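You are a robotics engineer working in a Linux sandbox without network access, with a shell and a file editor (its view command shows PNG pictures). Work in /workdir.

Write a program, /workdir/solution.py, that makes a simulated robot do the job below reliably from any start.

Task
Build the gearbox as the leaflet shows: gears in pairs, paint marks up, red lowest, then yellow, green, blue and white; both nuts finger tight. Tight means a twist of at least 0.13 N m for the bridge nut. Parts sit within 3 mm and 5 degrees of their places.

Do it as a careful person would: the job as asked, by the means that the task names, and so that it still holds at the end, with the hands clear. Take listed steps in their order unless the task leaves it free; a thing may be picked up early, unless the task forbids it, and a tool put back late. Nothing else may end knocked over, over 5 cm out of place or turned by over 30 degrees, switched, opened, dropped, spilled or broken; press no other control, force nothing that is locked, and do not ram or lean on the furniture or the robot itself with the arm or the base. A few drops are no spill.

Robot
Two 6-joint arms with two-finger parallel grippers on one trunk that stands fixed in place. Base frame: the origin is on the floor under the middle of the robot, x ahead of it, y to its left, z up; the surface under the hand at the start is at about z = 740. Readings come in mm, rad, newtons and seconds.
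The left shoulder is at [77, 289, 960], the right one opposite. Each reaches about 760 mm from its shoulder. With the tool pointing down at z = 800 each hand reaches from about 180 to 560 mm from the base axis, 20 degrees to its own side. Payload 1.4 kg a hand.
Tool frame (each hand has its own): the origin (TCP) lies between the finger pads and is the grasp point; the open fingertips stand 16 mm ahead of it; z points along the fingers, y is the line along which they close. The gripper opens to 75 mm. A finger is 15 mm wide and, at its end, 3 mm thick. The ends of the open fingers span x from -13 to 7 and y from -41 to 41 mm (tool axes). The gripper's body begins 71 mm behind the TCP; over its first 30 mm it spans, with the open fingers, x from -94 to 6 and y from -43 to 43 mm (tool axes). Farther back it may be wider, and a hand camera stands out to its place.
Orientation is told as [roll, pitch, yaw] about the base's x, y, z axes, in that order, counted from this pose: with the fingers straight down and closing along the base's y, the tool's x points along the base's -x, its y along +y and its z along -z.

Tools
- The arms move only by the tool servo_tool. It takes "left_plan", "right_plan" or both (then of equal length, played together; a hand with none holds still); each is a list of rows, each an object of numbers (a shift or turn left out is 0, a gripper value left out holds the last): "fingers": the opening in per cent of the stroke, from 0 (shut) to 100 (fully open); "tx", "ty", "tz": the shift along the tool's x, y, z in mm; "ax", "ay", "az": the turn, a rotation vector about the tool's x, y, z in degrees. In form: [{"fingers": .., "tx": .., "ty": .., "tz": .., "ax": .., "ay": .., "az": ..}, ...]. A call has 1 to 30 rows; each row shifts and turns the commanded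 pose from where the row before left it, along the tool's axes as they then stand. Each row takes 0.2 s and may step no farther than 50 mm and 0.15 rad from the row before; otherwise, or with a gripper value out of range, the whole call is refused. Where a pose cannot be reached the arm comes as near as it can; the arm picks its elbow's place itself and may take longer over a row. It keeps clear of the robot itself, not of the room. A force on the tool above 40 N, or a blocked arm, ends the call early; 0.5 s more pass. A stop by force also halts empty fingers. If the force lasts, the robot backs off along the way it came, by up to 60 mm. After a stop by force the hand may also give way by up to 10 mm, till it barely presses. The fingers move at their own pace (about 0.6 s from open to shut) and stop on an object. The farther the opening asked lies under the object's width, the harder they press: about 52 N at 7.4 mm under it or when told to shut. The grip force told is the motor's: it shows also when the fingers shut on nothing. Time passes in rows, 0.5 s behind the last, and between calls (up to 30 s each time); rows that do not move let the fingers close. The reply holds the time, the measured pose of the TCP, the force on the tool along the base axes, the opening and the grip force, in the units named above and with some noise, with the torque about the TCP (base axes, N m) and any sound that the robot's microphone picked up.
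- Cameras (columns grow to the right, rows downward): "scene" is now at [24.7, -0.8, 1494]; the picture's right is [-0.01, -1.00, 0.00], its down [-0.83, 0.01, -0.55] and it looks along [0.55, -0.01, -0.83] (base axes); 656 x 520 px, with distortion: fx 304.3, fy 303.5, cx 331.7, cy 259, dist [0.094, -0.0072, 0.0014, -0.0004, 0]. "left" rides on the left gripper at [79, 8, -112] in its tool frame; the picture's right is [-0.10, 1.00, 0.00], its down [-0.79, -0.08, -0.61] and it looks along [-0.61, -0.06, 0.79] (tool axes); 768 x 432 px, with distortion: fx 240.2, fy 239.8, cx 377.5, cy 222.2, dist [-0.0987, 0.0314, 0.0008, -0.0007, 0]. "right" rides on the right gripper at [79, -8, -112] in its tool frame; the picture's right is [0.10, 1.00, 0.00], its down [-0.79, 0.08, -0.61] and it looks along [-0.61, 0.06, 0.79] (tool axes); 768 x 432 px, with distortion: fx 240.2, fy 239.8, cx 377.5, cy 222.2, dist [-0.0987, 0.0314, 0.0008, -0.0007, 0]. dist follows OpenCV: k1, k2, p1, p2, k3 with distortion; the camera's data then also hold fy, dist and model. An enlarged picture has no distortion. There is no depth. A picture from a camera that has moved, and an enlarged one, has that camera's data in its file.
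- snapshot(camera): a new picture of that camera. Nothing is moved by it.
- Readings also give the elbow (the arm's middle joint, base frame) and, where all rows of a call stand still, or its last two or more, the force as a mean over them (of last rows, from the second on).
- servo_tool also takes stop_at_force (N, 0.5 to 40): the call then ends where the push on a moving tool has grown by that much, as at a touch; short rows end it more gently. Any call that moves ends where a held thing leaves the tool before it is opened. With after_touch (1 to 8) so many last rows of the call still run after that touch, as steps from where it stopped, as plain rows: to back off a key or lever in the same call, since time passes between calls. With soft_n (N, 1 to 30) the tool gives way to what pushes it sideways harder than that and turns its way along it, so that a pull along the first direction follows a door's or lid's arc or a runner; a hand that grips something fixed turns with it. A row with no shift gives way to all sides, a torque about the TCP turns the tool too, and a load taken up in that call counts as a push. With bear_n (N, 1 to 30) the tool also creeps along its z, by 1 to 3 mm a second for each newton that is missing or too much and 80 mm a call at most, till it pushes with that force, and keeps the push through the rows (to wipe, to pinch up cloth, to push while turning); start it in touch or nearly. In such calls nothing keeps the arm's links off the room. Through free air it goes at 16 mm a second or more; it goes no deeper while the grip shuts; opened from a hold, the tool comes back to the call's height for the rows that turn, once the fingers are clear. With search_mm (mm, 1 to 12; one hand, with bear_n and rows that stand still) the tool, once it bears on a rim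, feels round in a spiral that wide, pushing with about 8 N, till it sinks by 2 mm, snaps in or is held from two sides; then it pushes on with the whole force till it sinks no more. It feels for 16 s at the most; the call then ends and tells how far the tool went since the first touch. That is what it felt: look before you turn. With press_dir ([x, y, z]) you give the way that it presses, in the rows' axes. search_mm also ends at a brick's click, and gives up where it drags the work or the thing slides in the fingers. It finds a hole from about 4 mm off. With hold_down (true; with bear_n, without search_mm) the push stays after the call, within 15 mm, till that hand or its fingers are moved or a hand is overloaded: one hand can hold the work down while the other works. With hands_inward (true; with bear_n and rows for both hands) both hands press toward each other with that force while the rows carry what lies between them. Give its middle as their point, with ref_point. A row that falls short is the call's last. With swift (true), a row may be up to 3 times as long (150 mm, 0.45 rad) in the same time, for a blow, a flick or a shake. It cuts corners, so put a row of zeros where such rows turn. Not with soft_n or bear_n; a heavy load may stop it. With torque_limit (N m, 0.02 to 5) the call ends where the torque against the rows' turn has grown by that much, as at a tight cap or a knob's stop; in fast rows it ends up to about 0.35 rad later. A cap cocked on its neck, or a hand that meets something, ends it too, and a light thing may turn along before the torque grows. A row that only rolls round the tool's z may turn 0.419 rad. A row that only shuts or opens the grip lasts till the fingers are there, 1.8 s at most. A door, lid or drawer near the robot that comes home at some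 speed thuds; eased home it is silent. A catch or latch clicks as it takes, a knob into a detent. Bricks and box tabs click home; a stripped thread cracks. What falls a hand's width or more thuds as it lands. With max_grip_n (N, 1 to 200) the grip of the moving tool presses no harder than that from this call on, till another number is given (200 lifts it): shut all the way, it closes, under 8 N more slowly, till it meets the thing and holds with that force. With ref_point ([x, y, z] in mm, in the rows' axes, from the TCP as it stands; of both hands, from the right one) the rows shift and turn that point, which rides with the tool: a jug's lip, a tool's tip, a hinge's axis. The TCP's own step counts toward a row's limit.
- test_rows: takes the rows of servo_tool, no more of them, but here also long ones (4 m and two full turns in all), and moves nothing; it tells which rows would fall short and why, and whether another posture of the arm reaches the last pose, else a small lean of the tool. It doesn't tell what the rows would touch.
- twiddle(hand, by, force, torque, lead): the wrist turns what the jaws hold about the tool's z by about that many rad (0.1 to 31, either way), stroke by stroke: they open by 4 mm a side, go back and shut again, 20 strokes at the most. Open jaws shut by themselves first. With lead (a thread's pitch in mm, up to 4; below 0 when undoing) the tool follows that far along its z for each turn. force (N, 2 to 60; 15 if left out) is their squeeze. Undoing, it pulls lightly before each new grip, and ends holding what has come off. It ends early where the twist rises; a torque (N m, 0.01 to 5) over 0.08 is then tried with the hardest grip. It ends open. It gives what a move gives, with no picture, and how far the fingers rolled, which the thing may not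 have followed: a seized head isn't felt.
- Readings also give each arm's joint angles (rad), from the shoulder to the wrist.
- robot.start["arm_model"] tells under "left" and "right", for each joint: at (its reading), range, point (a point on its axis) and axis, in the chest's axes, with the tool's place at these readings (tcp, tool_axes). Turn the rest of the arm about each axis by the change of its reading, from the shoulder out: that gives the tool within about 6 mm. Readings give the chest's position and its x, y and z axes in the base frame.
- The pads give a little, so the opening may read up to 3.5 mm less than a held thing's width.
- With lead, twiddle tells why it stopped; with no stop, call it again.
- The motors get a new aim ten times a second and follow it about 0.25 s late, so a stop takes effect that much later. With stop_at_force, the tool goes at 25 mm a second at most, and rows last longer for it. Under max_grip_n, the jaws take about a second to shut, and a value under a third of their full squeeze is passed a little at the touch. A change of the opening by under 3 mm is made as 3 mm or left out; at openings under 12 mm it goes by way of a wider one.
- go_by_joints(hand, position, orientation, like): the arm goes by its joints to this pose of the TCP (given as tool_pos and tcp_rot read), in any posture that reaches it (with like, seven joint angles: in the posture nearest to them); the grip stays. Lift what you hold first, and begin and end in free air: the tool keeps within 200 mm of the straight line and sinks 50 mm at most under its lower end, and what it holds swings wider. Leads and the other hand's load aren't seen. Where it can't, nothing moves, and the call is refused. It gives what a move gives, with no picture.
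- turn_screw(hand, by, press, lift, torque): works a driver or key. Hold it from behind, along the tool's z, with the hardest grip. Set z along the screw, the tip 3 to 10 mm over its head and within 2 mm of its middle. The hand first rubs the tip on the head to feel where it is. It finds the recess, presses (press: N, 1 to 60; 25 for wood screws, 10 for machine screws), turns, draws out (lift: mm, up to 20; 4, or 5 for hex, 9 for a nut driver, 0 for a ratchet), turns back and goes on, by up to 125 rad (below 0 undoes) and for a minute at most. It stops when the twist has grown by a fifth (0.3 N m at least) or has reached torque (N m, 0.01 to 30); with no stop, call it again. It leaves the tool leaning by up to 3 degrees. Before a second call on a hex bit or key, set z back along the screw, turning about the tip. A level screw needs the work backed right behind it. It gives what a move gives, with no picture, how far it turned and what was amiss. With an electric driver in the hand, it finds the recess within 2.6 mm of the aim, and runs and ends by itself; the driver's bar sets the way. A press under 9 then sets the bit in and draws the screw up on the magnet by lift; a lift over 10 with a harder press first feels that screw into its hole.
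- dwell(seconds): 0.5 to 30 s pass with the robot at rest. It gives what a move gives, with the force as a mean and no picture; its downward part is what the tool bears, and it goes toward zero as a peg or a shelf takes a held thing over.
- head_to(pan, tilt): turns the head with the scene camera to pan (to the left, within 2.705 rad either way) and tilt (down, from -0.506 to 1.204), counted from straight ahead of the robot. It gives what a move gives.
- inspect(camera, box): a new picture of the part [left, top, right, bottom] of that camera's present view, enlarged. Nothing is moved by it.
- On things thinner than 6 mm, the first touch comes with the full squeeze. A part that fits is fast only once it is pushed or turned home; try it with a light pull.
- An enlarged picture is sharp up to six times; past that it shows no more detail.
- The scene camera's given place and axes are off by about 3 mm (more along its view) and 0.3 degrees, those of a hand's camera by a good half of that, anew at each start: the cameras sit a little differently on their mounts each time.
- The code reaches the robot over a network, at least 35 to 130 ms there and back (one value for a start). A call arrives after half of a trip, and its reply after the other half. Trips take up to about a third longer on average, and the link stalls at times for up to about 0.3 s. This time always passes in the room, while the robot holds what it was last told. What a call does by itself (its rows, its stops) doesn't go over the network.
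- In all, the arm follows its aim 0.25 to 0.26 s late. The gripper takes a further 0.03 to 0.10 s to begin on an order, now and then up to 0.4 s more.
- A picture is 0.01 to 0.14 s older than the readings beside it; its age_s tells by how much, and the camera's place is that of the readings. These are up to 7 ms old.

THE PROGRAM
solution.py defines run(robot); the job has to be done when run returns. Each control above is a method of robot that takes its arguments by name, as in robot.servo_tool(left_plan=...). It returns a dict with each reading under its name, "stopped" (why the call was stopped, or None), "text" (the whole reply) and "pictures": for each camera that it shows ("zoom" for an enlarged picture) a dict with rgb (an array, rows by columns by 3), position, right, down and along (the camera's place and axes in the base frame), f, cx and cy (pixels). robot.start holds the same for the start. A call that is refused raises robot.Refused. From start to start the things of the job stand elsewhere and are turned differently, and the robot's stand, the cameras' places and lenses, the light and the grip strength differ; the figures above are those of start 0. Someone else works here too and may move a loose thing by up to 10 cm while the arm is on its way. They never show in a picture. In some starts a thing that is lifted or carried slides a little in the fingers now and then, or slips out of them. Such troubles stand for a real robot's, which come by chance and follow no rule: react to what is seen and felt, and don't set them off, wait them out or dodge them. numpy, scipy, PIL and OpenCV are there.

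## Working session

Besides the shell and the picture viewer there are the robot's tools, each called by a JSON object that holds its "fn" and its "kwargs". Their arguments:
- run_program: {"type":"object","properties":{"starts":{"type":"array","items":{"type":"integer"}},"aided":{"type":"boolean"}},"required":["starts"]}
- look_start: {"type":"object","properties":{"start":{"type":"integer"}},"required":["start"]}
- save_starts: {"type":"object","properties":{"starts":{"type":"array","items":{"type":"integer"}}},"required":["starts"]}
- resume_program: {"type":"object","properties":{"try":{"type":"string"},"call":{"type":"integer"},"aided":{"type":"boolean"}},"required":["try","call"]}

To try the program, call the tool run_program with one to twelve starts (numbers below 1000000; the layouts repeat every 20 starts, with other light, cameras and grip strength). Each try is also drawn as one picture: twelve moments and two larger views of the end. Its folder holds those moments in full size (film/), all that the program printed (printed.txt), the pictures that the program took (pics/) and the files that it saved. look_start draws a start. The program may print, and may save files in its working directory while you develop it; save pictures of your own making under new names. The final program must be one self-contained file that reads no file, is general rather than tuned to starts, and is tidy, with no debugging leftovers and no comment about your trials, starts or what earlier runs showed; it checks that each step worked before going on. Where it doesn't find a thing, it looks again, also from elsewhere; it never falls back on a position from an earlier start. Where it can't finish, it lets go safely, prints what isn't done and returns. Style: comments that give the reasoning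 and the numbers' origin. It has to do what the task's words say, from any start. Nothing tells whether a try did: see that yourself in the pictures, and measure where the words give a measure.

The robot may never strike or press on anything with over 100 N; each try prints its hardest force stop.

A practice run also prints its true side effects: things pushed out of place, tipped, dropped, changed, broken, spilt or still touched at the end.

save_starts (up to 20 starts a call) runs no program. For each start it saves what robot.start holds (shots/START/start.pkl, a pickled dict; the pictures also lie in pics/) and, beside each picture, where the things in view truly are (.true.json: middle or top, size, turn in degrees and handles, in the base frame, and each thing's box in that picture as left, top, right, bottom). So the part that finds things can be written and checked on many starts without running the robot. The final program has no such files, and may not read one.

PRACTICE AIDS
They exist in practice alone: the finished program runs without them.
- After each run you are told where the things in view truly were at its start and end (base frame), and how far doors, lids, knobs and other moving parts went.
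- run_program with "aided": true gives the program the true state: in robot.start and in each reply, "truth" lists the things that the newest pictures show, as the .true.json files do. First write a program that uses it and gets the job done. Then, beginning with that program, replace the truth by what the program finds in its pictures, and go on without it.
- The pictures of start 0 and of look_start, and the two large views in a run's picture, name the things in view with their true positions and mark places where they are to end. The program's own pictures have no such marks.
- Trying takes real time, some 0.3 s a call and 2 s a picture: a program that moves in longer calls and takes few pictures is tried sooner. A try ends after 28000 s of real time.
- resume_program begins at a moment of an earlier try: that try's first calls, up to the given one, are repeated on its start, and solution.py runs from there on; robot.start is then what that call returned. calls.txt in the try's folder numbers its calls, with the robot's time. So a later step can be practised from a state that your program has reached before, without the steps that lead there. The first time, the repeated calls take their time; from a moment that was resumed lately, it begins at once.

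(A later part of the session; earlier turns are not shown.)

```bash
cd /workdir && wc -l src/* dev.py build.py && cat build.py && cat src/10_geometry* src/20_kinematics* src/25_arm*
```

```text
  148 src/10_geometry.py
   67 src/20_kinematics.py
   59 src/25_arm.py
  182 src/27_motion.py
  155 src/30_calibration.py
  250 src/40_fitting.py
  121 src/45_parts.py
   99 src/50_survey.py
  106 src/55_room.py
   72 src/60_bench.py
  235 src/65_handling.py
  168 src/70_steps.py
  130 src/75_nuts.py
   53 src/90_job.py
   86 dev.py
    6 build.py
 1937 total
import sys,glob
def lib(upto=99):
    return ''.join(open(f).read() for f in sorted(glob.glob('/workdir/src/*.py')) if int(f.split('/')[-1][:2])<=upto)
if __name__=='__main__':
    open('/workdir/lib.py','w').write(lib())
    if len(sys.argv)>1: open('/workdir/solution.py','w').write(lib()+'\n'+open('/workdir/dev.py').read()+'\n'+open(sys.argv[1]).read())
from copy import copy
from functools import lru_cache
from itertools import product

import cv2
import numpy as np
import scipy.sparse as sparse
from scipy.sparse.csgraph import connected_components
from scipy.spatial.transform import Rotation

# ------------------------------------------------------------------------------------------------
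# Geometry.  Lengths are in mm, angles in rad, everything in the base frame unless said otherwise.
# ------------------------------------------------------------------------------------------------
UP = np.array([0.0, 0.0, 1.0])
TOOL_DOWN = np.diag([-1.0, 1.0, -1.0])      # the pose from which roll, pitch and yaw are counted


class Trouble(Exception):
    """A step did not work; the text says what is amiss."""


def vec(*values):
    return np.array(values, float)


def norm(v):
    return float(np.linalg.norm(v))


def unit(v):
    return v / np.maximum(np.linalg.norm(v, axis=-1, keepdims=True), 1e-12)


def wrap(angle, period=2 * np.pi):
    return (angle + period / 2) % period - period / 2


def turn(rotvec):
    return cv2.Rodrigues(np.asarray(rotvec, float))[0]


def turn_of(matrix):
    return Rotation.from_matrix(matrix).as_rotvec()


def squared_up(matrix):
    """The rotation nearest to a matrix whose entries were rounded."""
    u, _, vt = np.linalg.svd(matrix)
    return u @ vt


def cross_matrix(v):
    return np.cross(np.eye(3), v[..., None, :])


def tool_axes(yaw, lean):
    """Tool axes with a level closing line, the fingers leaning forward from straight down."""
    return turn(yaw * UP) @ turn(vec(0, -lean, 0)) @ TOOL_DOWN


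def swing(a, b):
    """The shortest rotation that takes the unit vector a to b."""
    axis = np.cross(a, b)
    return turn(unit(axis) * np.arctan2(norm(axis), a @ b))


def yaw_of(R):
    """How far axes with a level y are turned about the upright."""
    return np.arctan2(-R[0, 1], R[1, 1])


def heading(angle):
    """Level unit vectors at these angles from the base's x."""
    angle = np.asarray(angle, float)
    return np.stack([np.cos(angle), np.sin(angle), np.zeros_like(angle)], -1)


def rigid_fit(a, b):
    """The shift and turn that bring the points a nearest to the points b."""
    a, b = np.array(a), np.array(b)
    R = Rotation.align_vectors(b - b.mean(0), a - a.mean(0))[0].as_matrix()
    return b.mean(0) - R @ a.mean(0), R


def at_height(point, z):
    return vec(point[0], point[1], z)


def sample(image, pixels):
    """An image's channels at these pixels, interpolated."""
    flat = np.asarray(pixels, np.float32).reshape(-1, 2)
    grid = np.resize(flat, (len(flat) // 1024 + 1, 1024, 2))     # remap wants short rows
    values = cv2.remap(image, grid, None, cv2.INTER_LINEAR, borderMode=cv2.BORDER_REPLICATE)
    return values.reshape(-1, image.shape[2])[:len(flat)].reshape(*np.shape(pixels)[:-1], image.shape[2])


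class View:
    """A picture with its camera: R's columns are the picture's right, down and along."""

    def __init__(self, picture):
        self.rgb = picture["rgb"]
        self.image = self.rgb.astype(np.float32)
        self.size = vec(self.rgb.shape[1], self.rgb.shape[0])
        self.pos = np.array(picture["position"], float)
        self.R = squared_up(np.array([picture["right"], picture["down"], picture["along"]]).T)
        self.f = vec(picture["f"], picture.get("fy", picture["f"]))
        self.centre = vec(picture["cx"], picture["cy"]) - 0.5     # told from the pixel's corner
        self.dist = picture.get("dist")
        self.hand = None     # for a hand's camera: the tool's place and axes, its gap, what it holds

    def distort(self, xy):
        if self.dist is None:
            return xy
        k1, k2, p1, p2, k3 = self.dist
        x, y = xy[..., 0], xy[..., 1]
        r2 = x * x + y * y
        gain = 1 + r2 * (k1 + r2 * (k2 + r2 * k3))
        return np.stack([x * gain + 2 * p1 * x * y + p2 * (r2 + 2 * x * x),
                         y * gain + p1 * (r2 + 2 * y * y) + 2 * p2 * x * y], -1)

    def project(self, points):
        local = (np.asarray(points, float) - self.pos) @ self.R
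        # The clip keeps points beside or behind the camera out of the picture.
        xy = np.clip(local[..., :2] / np.maximum(local[..., 2:], 1e-3), -2.5, 2.5)
        return self.distort(xy) * self.f + self.centre

    def bearings(self, pixels):
        """Unit rays through these pixels of an enlarged picture, in the camera's axes."""
        xy = (np.asarray(pixels, float) - self.centre) / self.f
        return unit(np.concatenate([xy, np.ones_like(xy[..., :1])], -1))

    def on_plane(self, pixels, z):
        rays = self.bearings(pixels) @ self.R.T
        return self.pos + rays * ((z - self.pos[2]) / rays[..., 2:])

    def inside(self, pixels, margin=1.0):
        return np.all((pixels >= margin) & (pixels <= self.size - 1 - margin), -1)

    def scale(self, point):
        """Pixels per mm at a point."""
        return self.f[0] / max((point - self.pos) @ self.R[:, 2], 1.0)

    def sample(self, pixels):
        return sample(self.image, pixels)

    def colours(self, points):
        return self.sample(self.project(points))


# ------------------------------------------------------------------------------------------------
# The arm's kinematics, and how its true pose differs from what the motors tell.
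# ------------------------------------------------------------------------------------------------
class Chain:
    """The six moving joints of one arm, from robot.start["arm_model"]."""

    def __init__(self, model, chest):
        self.moving = [i for i, (low, high) in enumerate(model["range"]) if high > low]
        self.q0 = np.array(model["at"])[self.moving]
        self.limits = np.array(model["range"])[self.moving]
        self.points = np.array(model["point"])[self.moving] + chest
        self.axes = unit(np.array(model["axis"])[self.moving])
        self.tcp = np.array(model["tcp"]) + chest
        self.R = squared_up(np.array(model["tool_axes"]).T)

    def moved(self, shift, R):
        """The same chain, turned about the origin and shifted."""
        chain = copy(self)
        chain.points, chain.axes = shift + self.points @ R.T, self.axes @ R.T
        chain.tcp, chain.R = shift + R @ self.tcp, R @ self.R
        return chain

    def frames(self, q):
        """The tool's position and axes, and a point and the axis of each joint."""
        R, t, points, axes = np.eye(3), np.zeros(3), [], []
        for point, axis, angle in zip(self.points, self.axes, q - self.q0):
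            points.append(R @ point + t)
            axes.append(R @ axis)
            step = turn(axis * angle)
            t, R = t + R @ (point - step @ point), R @ step
        return R @ self.tcp + t, R @ self.R, np.array(points), np.array(axes)

    def pose(self, q):
        return self.frames(q)[:2]

    def jacobian(self, q, point=None):
        """Shift of the TCP (or of a point that rides with it) and turn, per rad of each joint."""
        tcp, _, points, axes = self.frames(q)
        return np.vstack([np.cross(axes, (tcp if point is None else point) - points).T, axes.T])

    def solve(self, p, R, q):
        """Joint angles for a pose by damped least squares, and by how much they miss it."""
        weight = np.repeat([1.0, 200.0], 3)      # a turn counts by what it moves the wrist
        for _ in range(30):
            now, axes = self.pose(q)
            miss = weight * np.r_[p - now, turn_of(R @ axes.T)]
            if norm(miss) < 0.005:
                break
            J = weight[:, None] * self.jacobian(q)
            step = np.linalg.solve(J.T @ J + 25 * np.eye(6), J.T @ miss)
            q = np.clip(q + step * min(1, 0.3 / np.abs(step).max()), *self.limits.T)
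        return q, norm(miss)

    def gravity(self, q, load=0.0):
        """The torque (N m) of the links' weight, and of a load (kg) at the TCP, on each joint."""
        tcp, _, points, axes = self.frames(q)
        # Rough masses of upper arm, forearm, the two wrist links and the gripper of a light arm.
        masses = [(1, 1.3, (points[1] + points[2]) / 2), (2, 1.0, (points[2] + points[3]) / 2),
                  (3, 0.45, points[4]), (4, 0.4, points[5]), (5, 0.7, (points[5] + tcp) / 2),
                  (5, load, tcp)]
        torque = np.zeros(6)
        for last, mass, centre in masses:
            lever = np.cross(centre - points[:last + 1], -UP)
            torque[:last + 1] += 9.81e-3 * mass * np.sum(axes[:last + 1] * lever, 1)
        return torque

STROKE = 75.0                # the gripper's full opening
# An arm's errors, with how large each may be before any picture is taken: six joint offsets (the
# tool is told to be off by 2 to 6 degrees), the camera's shift and turn on its mount (told: 1.7 mm
# and 0.17 degrees), the give of joints 2 to 5 under their load, in rad per N m, and the play of
# joint 1, which bears no weight, so that its link trails the motor.
ERROR_SPREAD = np.r_[np.radians([3, 2, 2, 3, 3, 4]), [1.7] * 3, [0.003] * 3,
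                     3e-4, 3e-4, 3e-3, 3e-3, 1.2e-3]
ERROR_GUESS = np.r_[np.zeros(12), 4e-4, 3e-4, 4e-3, 4e-3, 2.4e-3]
# What the model leaves unexplained in each joint from one posture to the next.
JOINT_SCATTER = np.radians([0.06, 0.04, 0.04, 0.05, 0.07, 0.07])


class Posture:
    """Motor angles, where link 1 lies in its play (-1 to 1), and the load (kg) in the hand."""

    def __init__(self, q, slack=0.0, load=0.0):
        self.q, self.slack, self.load = q, slack, load


class ArmModel:
    """Turns motor angles into the true pose of the tool and of its camera, and back."""

    def __init__(self, name, start):
        self.name = name
        self.chain = Chain(start["arm_model"][name], np.round(start["chest position"]))
        self.links = self.chain      # `chain` is what the robot reckons with, `links` the true one
        self.errors = ERROR_GUESS.copy()
        self.lens = View(start["pictures"][name])
        p, R = self.chain.tcp, self.chain.R
        self.mount = R.T @ (self.lens.pos - p), R.T @ self.lens.R

    def deviation(self, posture):
        """Link angles minus motor angles."""
        give = np.r_[0, self.errors[12:16], 0] * self.chain.gravity(posture.q, posture.load)
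        return self.errors[:6] + give + np.r_[posture.slack * self.errors[16], np.zeros(5)]

    def tool_pose(self, posture):
        return self.links.pose(posture.q + self.deviation(posture))

    def true_mount(self):
        return self.mount[0] + self.errors[6:9], turn(self.errors[9:12]) @ self.mount[1]

    def camera_pose(self, posture):
        (p, R), (shift, axes) = self.tool_pose(posture), self.true_mount()
        return p + R @ shift, R @ axes

    def error_effects(self, posture):
        """How each of the errors shifts and turns the camera."""
        q = posture.q + self.deviation(posture)
        by_joint = self.links.jacobian(q, self.camera_pose(posture)[0])
        by_load = by_joint * self.chain.gravity(posture.q, posture.load)
        return np.hstack([by_joint, np.kron(np.eye(2), self.links.pose(q)[1]), by_load[:, 1:5],
                          by_joint[:, :1] * posture.slack])

    def motor_angles(self, view, near):
        """The motor angles behind a picture: its camera data are finer than the joint readings."""
        R = view.R @ self.mount[1].T
        return self.chain.solve(view.pos - R @ self.mount[0], R, near)[0]
```

```bash
cd /workdir && cat src/27_motion* src/30_calibration*
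```

```text
# ------------------------------------------------------------------------------------------------
# Moving an arm to true poses.
# ------------------------------------------------------------------------------------------------
# How far each motor's aim must lead for the joint to slip, from hysteresis loops of small steps.
STICTION = vec(0.0035, 0.010, 0.006, 0.005, 0.004, 0.004)
SOFTNESS = 1 / vec(80, 80, 80, 9, 9, 10)     # rad that a motor yields per N m, from weighed loads
PARK = vec(270, 450, 1000)      # of the left hand: out of the scene camera's view of the mat
ELBOW_OUT = vec(0.3, 0.6, 1.2, 1.0, 1.57, 0.0)      # an ordinary working posture, to solve from


def eased(count):
    """Fractions of a way for so many rows, gentle at both ends."""
    t = np.arange(1, count + 1) / count
    return t if count < 4 else (t + t * t * (3 - 2 * t) * 2) / 3


def paced(first, aims):
    """The aims with more put between them, so that none of the four joints that carry the hand turns
    fast, least of all near the end, where the soft arm would swing on."""
    path = np.array([first, *aims])
    steps = np.abs(np.diff(path[:, :4], axis=0)).max(1)
    counts = (steps / np.minimum(0.12, 0.04 + 0.4 * (steps.sum() - steps.cumsum()))).astype(int) + 1
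    return [aim for a, b, count in zip(path, path[1:], counts) for aim in np.linspace(a, b, count + 1)[1:]]


class Arm(ArmModel):
    def __init__(self, robot, name):
        super().__init__(name, robot.start)
        self.robot = robot
        self.side = 1 if name == "left" else -1
        self.parking = PARK * [1, self.side, 1], tool_axes(0, 0.3)
        self.posture = Posture(self.chain.q0)
        self.bias = np.zeros(6)          # added to the motors' aims, against unforeseen shortfalls
        self.held = None
        self.read(robot.start)
        # The pose that the robot was last sent to, which it does not tell, and the true pose meant.
        self.command, self.goal = self.chain.pose(self.posture.q), (self.p, self.R)

    # -- readings
    def read(self, reply):
        """Takes in a reply.  Its joint angles are rounded to 0.1 degree; the TCP refines them."""
        value = lambda key: np.array(reply[f"{self.name}_{key}"], float)
        q = value("joint angles")[self.chain.moving]
        p, R = self.chain.pose(q)
        told = Rotation.from_euler("xyz", value("tcp_rot")).as_matrix() @ TOOL_DOWN
        weight = np.r_[[1 / 0.05] * 3, [1 / 6e-4] * 9]
        J = np.vstack([self.chain.jacobian(q), np.eye(6)])
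        miss = np.r_[value("tool_pos") - p, turn_of(told @ R.T), np.zeros(6)]
        self.moved_to(q + np.linalg.lstsq(weight[:, None] * J, weight * miss, rcond=None)[0])
        self.gap, self.force = float(value("finger_gap")), value("ft_force")
        self.torque, self.reply = value("torque"), reply

    def moved_to(self, q):
        slack = self.posture.slack - (q[0] - self.posture.q[0]) / max(self.errors[16], 1e-4)
        self.posture = Posture(q, np.clip(slack, -1, 1), self.posture.load)
        self.p, self.R = self.tool_pose(self.posture)

    def look(self, points=None):
        """A picture, free of distortion, of the part of the view that holds these points (or of
        all of it), with the camera where it truly is."""
        for _ in range(4):
            before, (self.lens.pos, self.lens.R) = self.p, self.camera_pose(self.posture)
            reply = self.robot.inspect(camera=self.name, box=box_round(self.lens, points))
            view = View(reply["pictures"]["zoom"])
            self.moved_to(self.motor_angles(view, self.posture.q))
            if norm(self.p - before) < 0.7:
                break
            note('still moving', self.p - before)  # DEV
            self.wait(0.5)               # a picture from a hand that still swings is of no use
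        view.pos, view.R = self.camera_pose(self.posture)
        view.hand = self.p, self.R, self.gap, self.held
        return view

    def sees(self, point):
        """Whether a point lies in the picture of this hand's camera, clear of its rim."""
        self.lens.pos, self.lens.R = self.camera_pose(self.posture)
        return self.lens.inside(self.lens.project(point), 15)

    # -- planning
    def links_for(self, p, R, near=None, bend=0.7):
        """Link angles for a true pose, or None where a joint comes near its limit or the elbow is
        bent less than `bend`; at 0.7 the arm has 14 mm of reach to spare."""
        q, miss = self.links.solve(p, R, ELBOW_OUT if near is None else near)
        low, high = self.chain.limits.T + self.errors[:6]
        return q if miss < 0.2 and q[2] > bend and np.all((q > low + 0.04) & (q < high - 0.04)) else None

    def poses_to(self, p, R, step, start=None):
        """Poses along a straight line from the last goal, about `step` apart."""
        p0, R0 = self.goal if start is None else start
        spin = turn_of(R @ R0.T)
        count = max(1, int(np.ceil(max(norm(p - p0) / step, norm(spin) / 0.08))))
        return [(p0 + t * (p - p0), turn(t * spin) @ R0) for t in eased(count)]

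    def aims_for(self, poses):
        """Motor aims that bring the tool through these true poses, with friction, play and load
        allowed for.  A joint that need not move is aimed where it is, so that friction holds it."""
        aims, way, slack, motors = [], np.zeros(6), self.posture.slack, self.posture.q
        links = passed = motors + self.deviation(self.posture)
        for p, R in poses:
            links = self.links.solve(p, R, links)[0]
            moves = np.abs(links - passed) > 6e-4
            way, passed = np.where(moves, np.sign(links - passed), way), np.where(moves, links, passed)
            slack = -way[0] if way[0] else slack
            motors = links - self.deviation(Posture(motors, slack, self.posture.load))
            burden = self.chain.gravity(motors, self.posture.load) - self.chain.gravity(motors)
            aims.append(motors + way * STICTION - burden * SOFTNESS + self.bias)
        self.goal, self.expected = poses[-1], motors
        return paced(self.posture.q, aims)

    def rows_for(self, aims, opening=None):
        """servo_tool rows that take the command through these motor aims.  The robot rounds a row to
        0.1 mm and 0.01 degrees, so each row makes up for the rounding of the one before."""
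        rows, (p, R) = [], self.command
        for to, axes in map(self.chain.pose, aims):
            for left in range(int(max(norm(to - p) / 48, norm(turn_of(R.T @ axes)) / 0.145)) + 1, 0, -1):
                shift = np.round(R.T @ (to - p) / left, 1)
                spin = np.round(np.degrees(turn_of(R.T @ axes)) / left, 2)
                rows.append(dict(zip(("tx", "ty", "tz", "ax", "ay", "az"), map(float, (*shift, *spin)))))
                p, R = p + R @ shift, R @ turn(np.radians(spin))
        self.command = p, R
        if opening is not None:
            rows[0]["fingers"] = float(np.clip(100 * opening / STROKE, 0, 100))
        return rows

    # -- moving
    def play(self, rows, **options):
        for first in range(0, len(rows), 30):
            reply = self.robot.servo_tool(**{self.name + "_plan": rows[first:first + 30]}, **options)
            self.read(reply)
            if reply["stopped"]:
                self.command, self.goal = self.chain.pose(self.posture.q), (self.p, self.R)
                raise Trouble(f"the {self.name} arm was stopped: {reply['stopped']}")

    def follow(self, poses, opening=None, learn=0.0, **options):
        """Goes through the poses.  In free air, `learn` feeds what it fell short into the bias."""
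        self.play(self.rows_for(self.aims_for(poses), opening), **options)
        self.bias = np.clip(self.bias + learn * (self.expected - self.posture.q), -0.04, 0.04)

    def go(self, p, R=None, step=25.0, opening=None, learn=0.0):
        self.follow(self.poses_to(p, self.goal[1] if R is None else R, step), opening, learn)

    def settle(self, tolerance):
        """Goes at the last goal again, a few times at most, till the TCP is that near to it."""
        for _ in range(4):
            if norm(self.p - self.goal[0]) < tolerance:
                break
            note('settle', self.p - self.goal[0])  # DEV
            self.go(*self.goal, learn=0.6)

    def wait(self, seconds):
        self.read(self.robot.dwell(seconds=seconds))

    def park(self):
        self.go(*self.parking, step=35)

    def set_fingers(self, opening):
        self.play([{"fingers": 100 * min(opening / STROKE, 1.0)}])

    def bearing_of(self, point):
        """The yaw at which the tool faces away from the shoulder at this point."""
        x, y, _ = point - self.links.points[0]
        return np.arctan2(y, x)

    def jump(self, p, R):
        """Goes by the joints, which also puts the motors' command at a known place."""
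        orientation = Rotation.from_matrix(R @ TOOL_DOWN).as_euler("xyz")
        self.read(self.robot.go_by_joints(hand=self.name, position=p.tolist(),
                                          orientation=orientation.tolist()))
        self.command, self.goal, self.bias = (p, R), (self.p, self.R), np.zeros(6)


def box_round(view, points):
    """The box for an enlarged picture that holds these points: sharp up to six times."""
    if points is None:
        return [0, 0, *map(int, view.size)]
    pixels = view.project(points).reshape(-1, 2)
    low, high = pixels.min(0), pixels.max(0)
    half = np.minimum(np.maximum((high - low) / 2, view.size / 12), view.size / 2)
    middle = np.clip((low + high) / 2, half, view.size - half)
    return [int(x) for x in np.r_[middle - half, middle + half]]


# ------------------------------------------------------------------------------------------------
# Self-calibration: the hand cameras see the same corners of the room from many postures, and a
# bundle adjustment finds the joint offsets and camera mounts that make all pictures agree.
# ------------------------------------------------------------------------------------------------
def hand_mask(view):
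    """White where a hand camera's whole picture is free of the hand itself."""
    mask = np.full(view.rgb.shape[:2], 255, np.uint8)
    # The fingertips lie just above the picture's middle; the open hand widens below them.
    outline = [(0.37, 0.38), (0.63, 0.38), (0.77, 0.68), (0.72, 1), (0.28, 1), (0.23, 0.68)]
    return cv2.fillPoly(mask, [np.int32(outline * view.size)], 0)


def match_corners(views):
    """SIFT corners followed over the pictures: picture index, track index and bearing of each."""
    sift = cv2.SIFT_create(contrastThreshold=0.015)
    bearings, looks = [], []
    for view in views:
        keys, look = sift.detectAndCompute(cv2.cvtColor(view.rgb, cv2.COLOR_RGB2GRAY), hand_mask(view))
        # SIFT doubles the picture first, which shifts its corners by a quarter pixel.
        bearings.append(view.bearings(np.array([key.pt for key in keys]) - 0.25))
        looks.append(np.sqrt(look / look.sum(1, keepdims=True)))
    first = np.cumsum([0] + [len(b) for b in bearings])
    links = []
    for i in range(len(views)):
        for j in range(i):
            alike = looks[i] @ looks[j].T
            a, b = np.arange(len(alike)), alike.argmax(1)
            mutual, best = alike.argmax(0)[b] == a, alike[a, b]
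            alike[a, b] = -1
            clear = mutual & (1 - best < 0.75 ** 2 * (1 - alike.max(1)))     # Lowe's ratio test
            a, b = a[clear], b[clear]
            if len(a) < 20:
                continue
            x, y = bearings[i][a], bearings[j][b]
            _, fits = cv2.findEssentialMat(x[:, :2] / x[:, 2:], y[:, :2] / y[:, 2:], np.eye(3),
                                           cv2.USAC_MAGSAC, 0.999, 1 / views[i].f[0])
            if fits is not None and fits.sum() >= 20:
                links.append(np.c_[first[i] + a, first[j] + b][fits[:, 0] > 0])
    if not links:
        raise Trouble("the hand cameras show nothing to calibrate on")
    links = np.vstack(links)
    graph = sparse.coo_matrix((np.ones(len(links)), links.T), shape=(first[-1],) * 2)
    track = connected_components(graph, directed=False)[1]
    picture = np.repeat(np.arange(len(views)), np.diff(first))
    length = np.bincount(track)
    pictures_in = np.bincount(np.unique(np.c_[track, picture], axis=0)[:, 0])
    keep = ((length >= 3) & (length == pictures_in))[track]
    return picture[keep], np.unique(track[keep], return_inverse=True)[1], np.vstack(bearings)[keep]


def summed(index, values, count):
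    total = np.zeros((count,) + values.shape[1:])
    np.add.at(total, index, values)
    return total


def triangulate(positions, rays, track, pull=3e-4):
    """The point nearest to each track's rays; rays that hardly cross give one 0.6 m away."""
    count = track.max() + 1
    across = np.eye(3) - rays[:, :, None] * rays[:, None, :]
    A = summed(track, across + pull * np.eye(3), count)
    b = summed(track, np.einsum("nij,nj->ni", across, positions) + pull * (positions + 600 * rays),
               count)
    return np.linalg.solve(A, b[..., None])[..., 0]


def adjust_bundle(shots, picture, track, bearing):
    """Fits each arm's `errors` to its shots, a list of (arm, posture, view).

    The unknowns are the corners, each picture's own pose, and the arms' errors; each pose is tied
    to what its arm's model gives.  Returns the median miss of a corner in pixels.
    """
    arms = list(dict.fromkeys(arm for arm, _, _ in shots))
    n, m, count, size = len(shots), len(arms), track.max() + 1, len(ERROR_SPREAD)
    focal = shots[0][2].f[0]
    pos, R = map(np.array, zip(*[arm.camera_pose(posture) for arm, posture, _ in shots]))
    corners = None
    for scale in [20] * 5 + [5] * 5 + [2] * 3 + [0] + [2] * 4 + [0.5] * 12:    # px; 0: start anew
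        rays = np.einsum("nij,nj->ni", R[picture], bearing)
        if corners is None or not scale:
            corners = triangulate(pos[picture], rays, track)
        if not scale:
            continue
        reach = corners[track] - pos[picture]
        length = np.linalg.norm(reach, axis=1)
        way = reach / length[:, None]
        miss = focal * (way - rays)
        weight = 1 / (scale ** 2 + np.sum(miss ** 2, 1))        # Cauchy: outliers count little
        Jx = focal * (np.eye(3) - way[:, :, None] * way[:, None, :]) / length[:, None, None]
        Jc = np.concatenate([-Jx, focal * cross_matrix(rays)], 2)
        JxT, JcT = (weight[:, None, None] * J.transpose(0, 2, 1) for J in (Jx, Jc))
        depth = np.bincount(track, length) / np.bincount(track)
        Hx = summed(track, JxT @ Jx, count) + np.eye(3) * (4 / (scale * depth) ** 2)[:, None, None]
        gx = summed(track, np.einsum("nij,nj->ni", JxT, miss), count).ravel()
        rows, cols = np.broadcast_arrays(6 * picture[:, None, None] + np.arange(6)[:, None],
                                         3 * track[:, None, None] + np.arange(3))
        W = sparse.csr_matrix(((JcT @ Jx).ravel(), (rows.ravel(), cols.ravel())),
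                              shape=(6 * n, 3 * count))
        Hx_inv = sparse.bsr_matrix((np.linalg.inv(Hx), np.arange(count), np.arange(count + 1)))

        # Normal equations with the corners eliminated, then the ties and the priors on top.
        H, g = np.zeros((6 * n + size * m,) * 2), np.zeros(6 * n + size * m)
        H[:6 * n, :6 * n] = (sparse.block_diag(list(summed(picture, JcT @ Jc, n)))
                             - W @ Hx_inv @ W.T).toarray()
        g[:6 * n] = (summed(picture, np.einsum("nij,nj->ni", JcT, miss), n).ravel()
                     - W @ (Hx_inv @ gx))
        for i, (arm, posture, _) in enumerate(shots):
            model_pos, model_R = arm.camera_pose(posture)
            by_joint = arm.chain.jacobian(posture.q, model_pos)
            spread = by_joint * JOINT_SCATTER @ (by_joint * JOINT_SCATTER).T
            tie = np.linalg.inv(spread + np.diag(np.repeat([0.2, 3e-4], 3) ** 2))
            J = np.hstack([np.eye(6), -arm.error_effects(posture)])
            index = np.r_[6 * i + np.arange(6), 6 * n + size * arms.index(arm) + np.arange(size)]
            H[np.ix_(index, index)] += J.T @ tie @ J
            g[index] += J.T @ tie @ np.r_[pos[i] - model_pos, turn_of(R[i] @ model_R.T)]
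        prior = np.tile(ERROR_SPREAD, m) ** -2.0
        H[6 * n:, 6 * n:] += np.diag(prior)
        g[6 * n:] += prior * np.concatenate([arm.errors - ERROR_GUESS for arm in arms])

        step = -np.linalg.solve(H, g)
        moves = step[:6 * n].reshape(n, 6)
        shift = -(Hx_inv @ (gx + W.T @ step[:6 * n])).reshape(-1, 3)
        corners += shift * np.minimum(1, 0.3 * depth / (np.linalg.norm(shift, axis=1) + 1e-9))[:, None]
        pos, R = pos + moves[:, :3], Rotation.from_rotvec(moves[:, 3:]).as_matrix() @ R
        for arm, change in zip(arms, step[6 * n:].reshape(m, size)):
            arm.errors = arm.errors + change
    adjust_bundle.dev = (pos, R, corners, np.sqrt(np.diag(np.linalg.inv(H)))[6 * n:].reshape(m, size))  # DEV
    return float(np.median(np.linalg.norm(miss, axis=1)))


# The postures of the left arm's tour (the right one's are mirrored): x, y, z, yaw, lean, roll.
# They cover the reach in which the work is done and turn every joint widely, while neighbouring
# pictures still share most of their view.
TOUR = [(330, 250, 1000, -0.3, 0.0, 0.0), (400, 300, 995, -0.7, 0.2, 0.15),
        (480, 250, 995, -0.9, 0.45, 0.0), (510, 200, 995, -0.3, 0.5, -0.15),
        (460, 60, 1000, -0.55, 0.5, 0.0), (400, 20, 1000, 0.0, 0.35, 0.15),
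        (350, 0, 995, 0.4, 0.15, 0.0), (330, 100, 1060, -0.2, 0.3, -0.2),
        (260, 150, 1000, -0.6, -0.1, 0.0), (270, 40, 900, 0.0, 0.1, 0.1),
        (290, 120, 860, -0.4, 0.4, 0.0), (280, 280, 860, -0.2, 0.1, -0.2),
        (300, 380, 900, -0.8, 0.3, 0.2), (300, 350, 1000, 0.2, 0.0, 0.0)]


def tour(arm, is_free):
    """Takes the arm round its tour and returns its shots.  Low postures need free room."""
    shots = []
    for x, y, z, yaw, lean, roll in TOUR:
        p = vec(x, arm.side * y, z)
        while not is_free(p):
            p = p + 20 * UP
        arm.go(p, tool_axes(arm.side * yaw, lean) @ turn(vec(arm.side * roll, 0, 0)), step=35)
        view = arm.look()
        shots.append((arm, arm.posture, view))
    return shots
```

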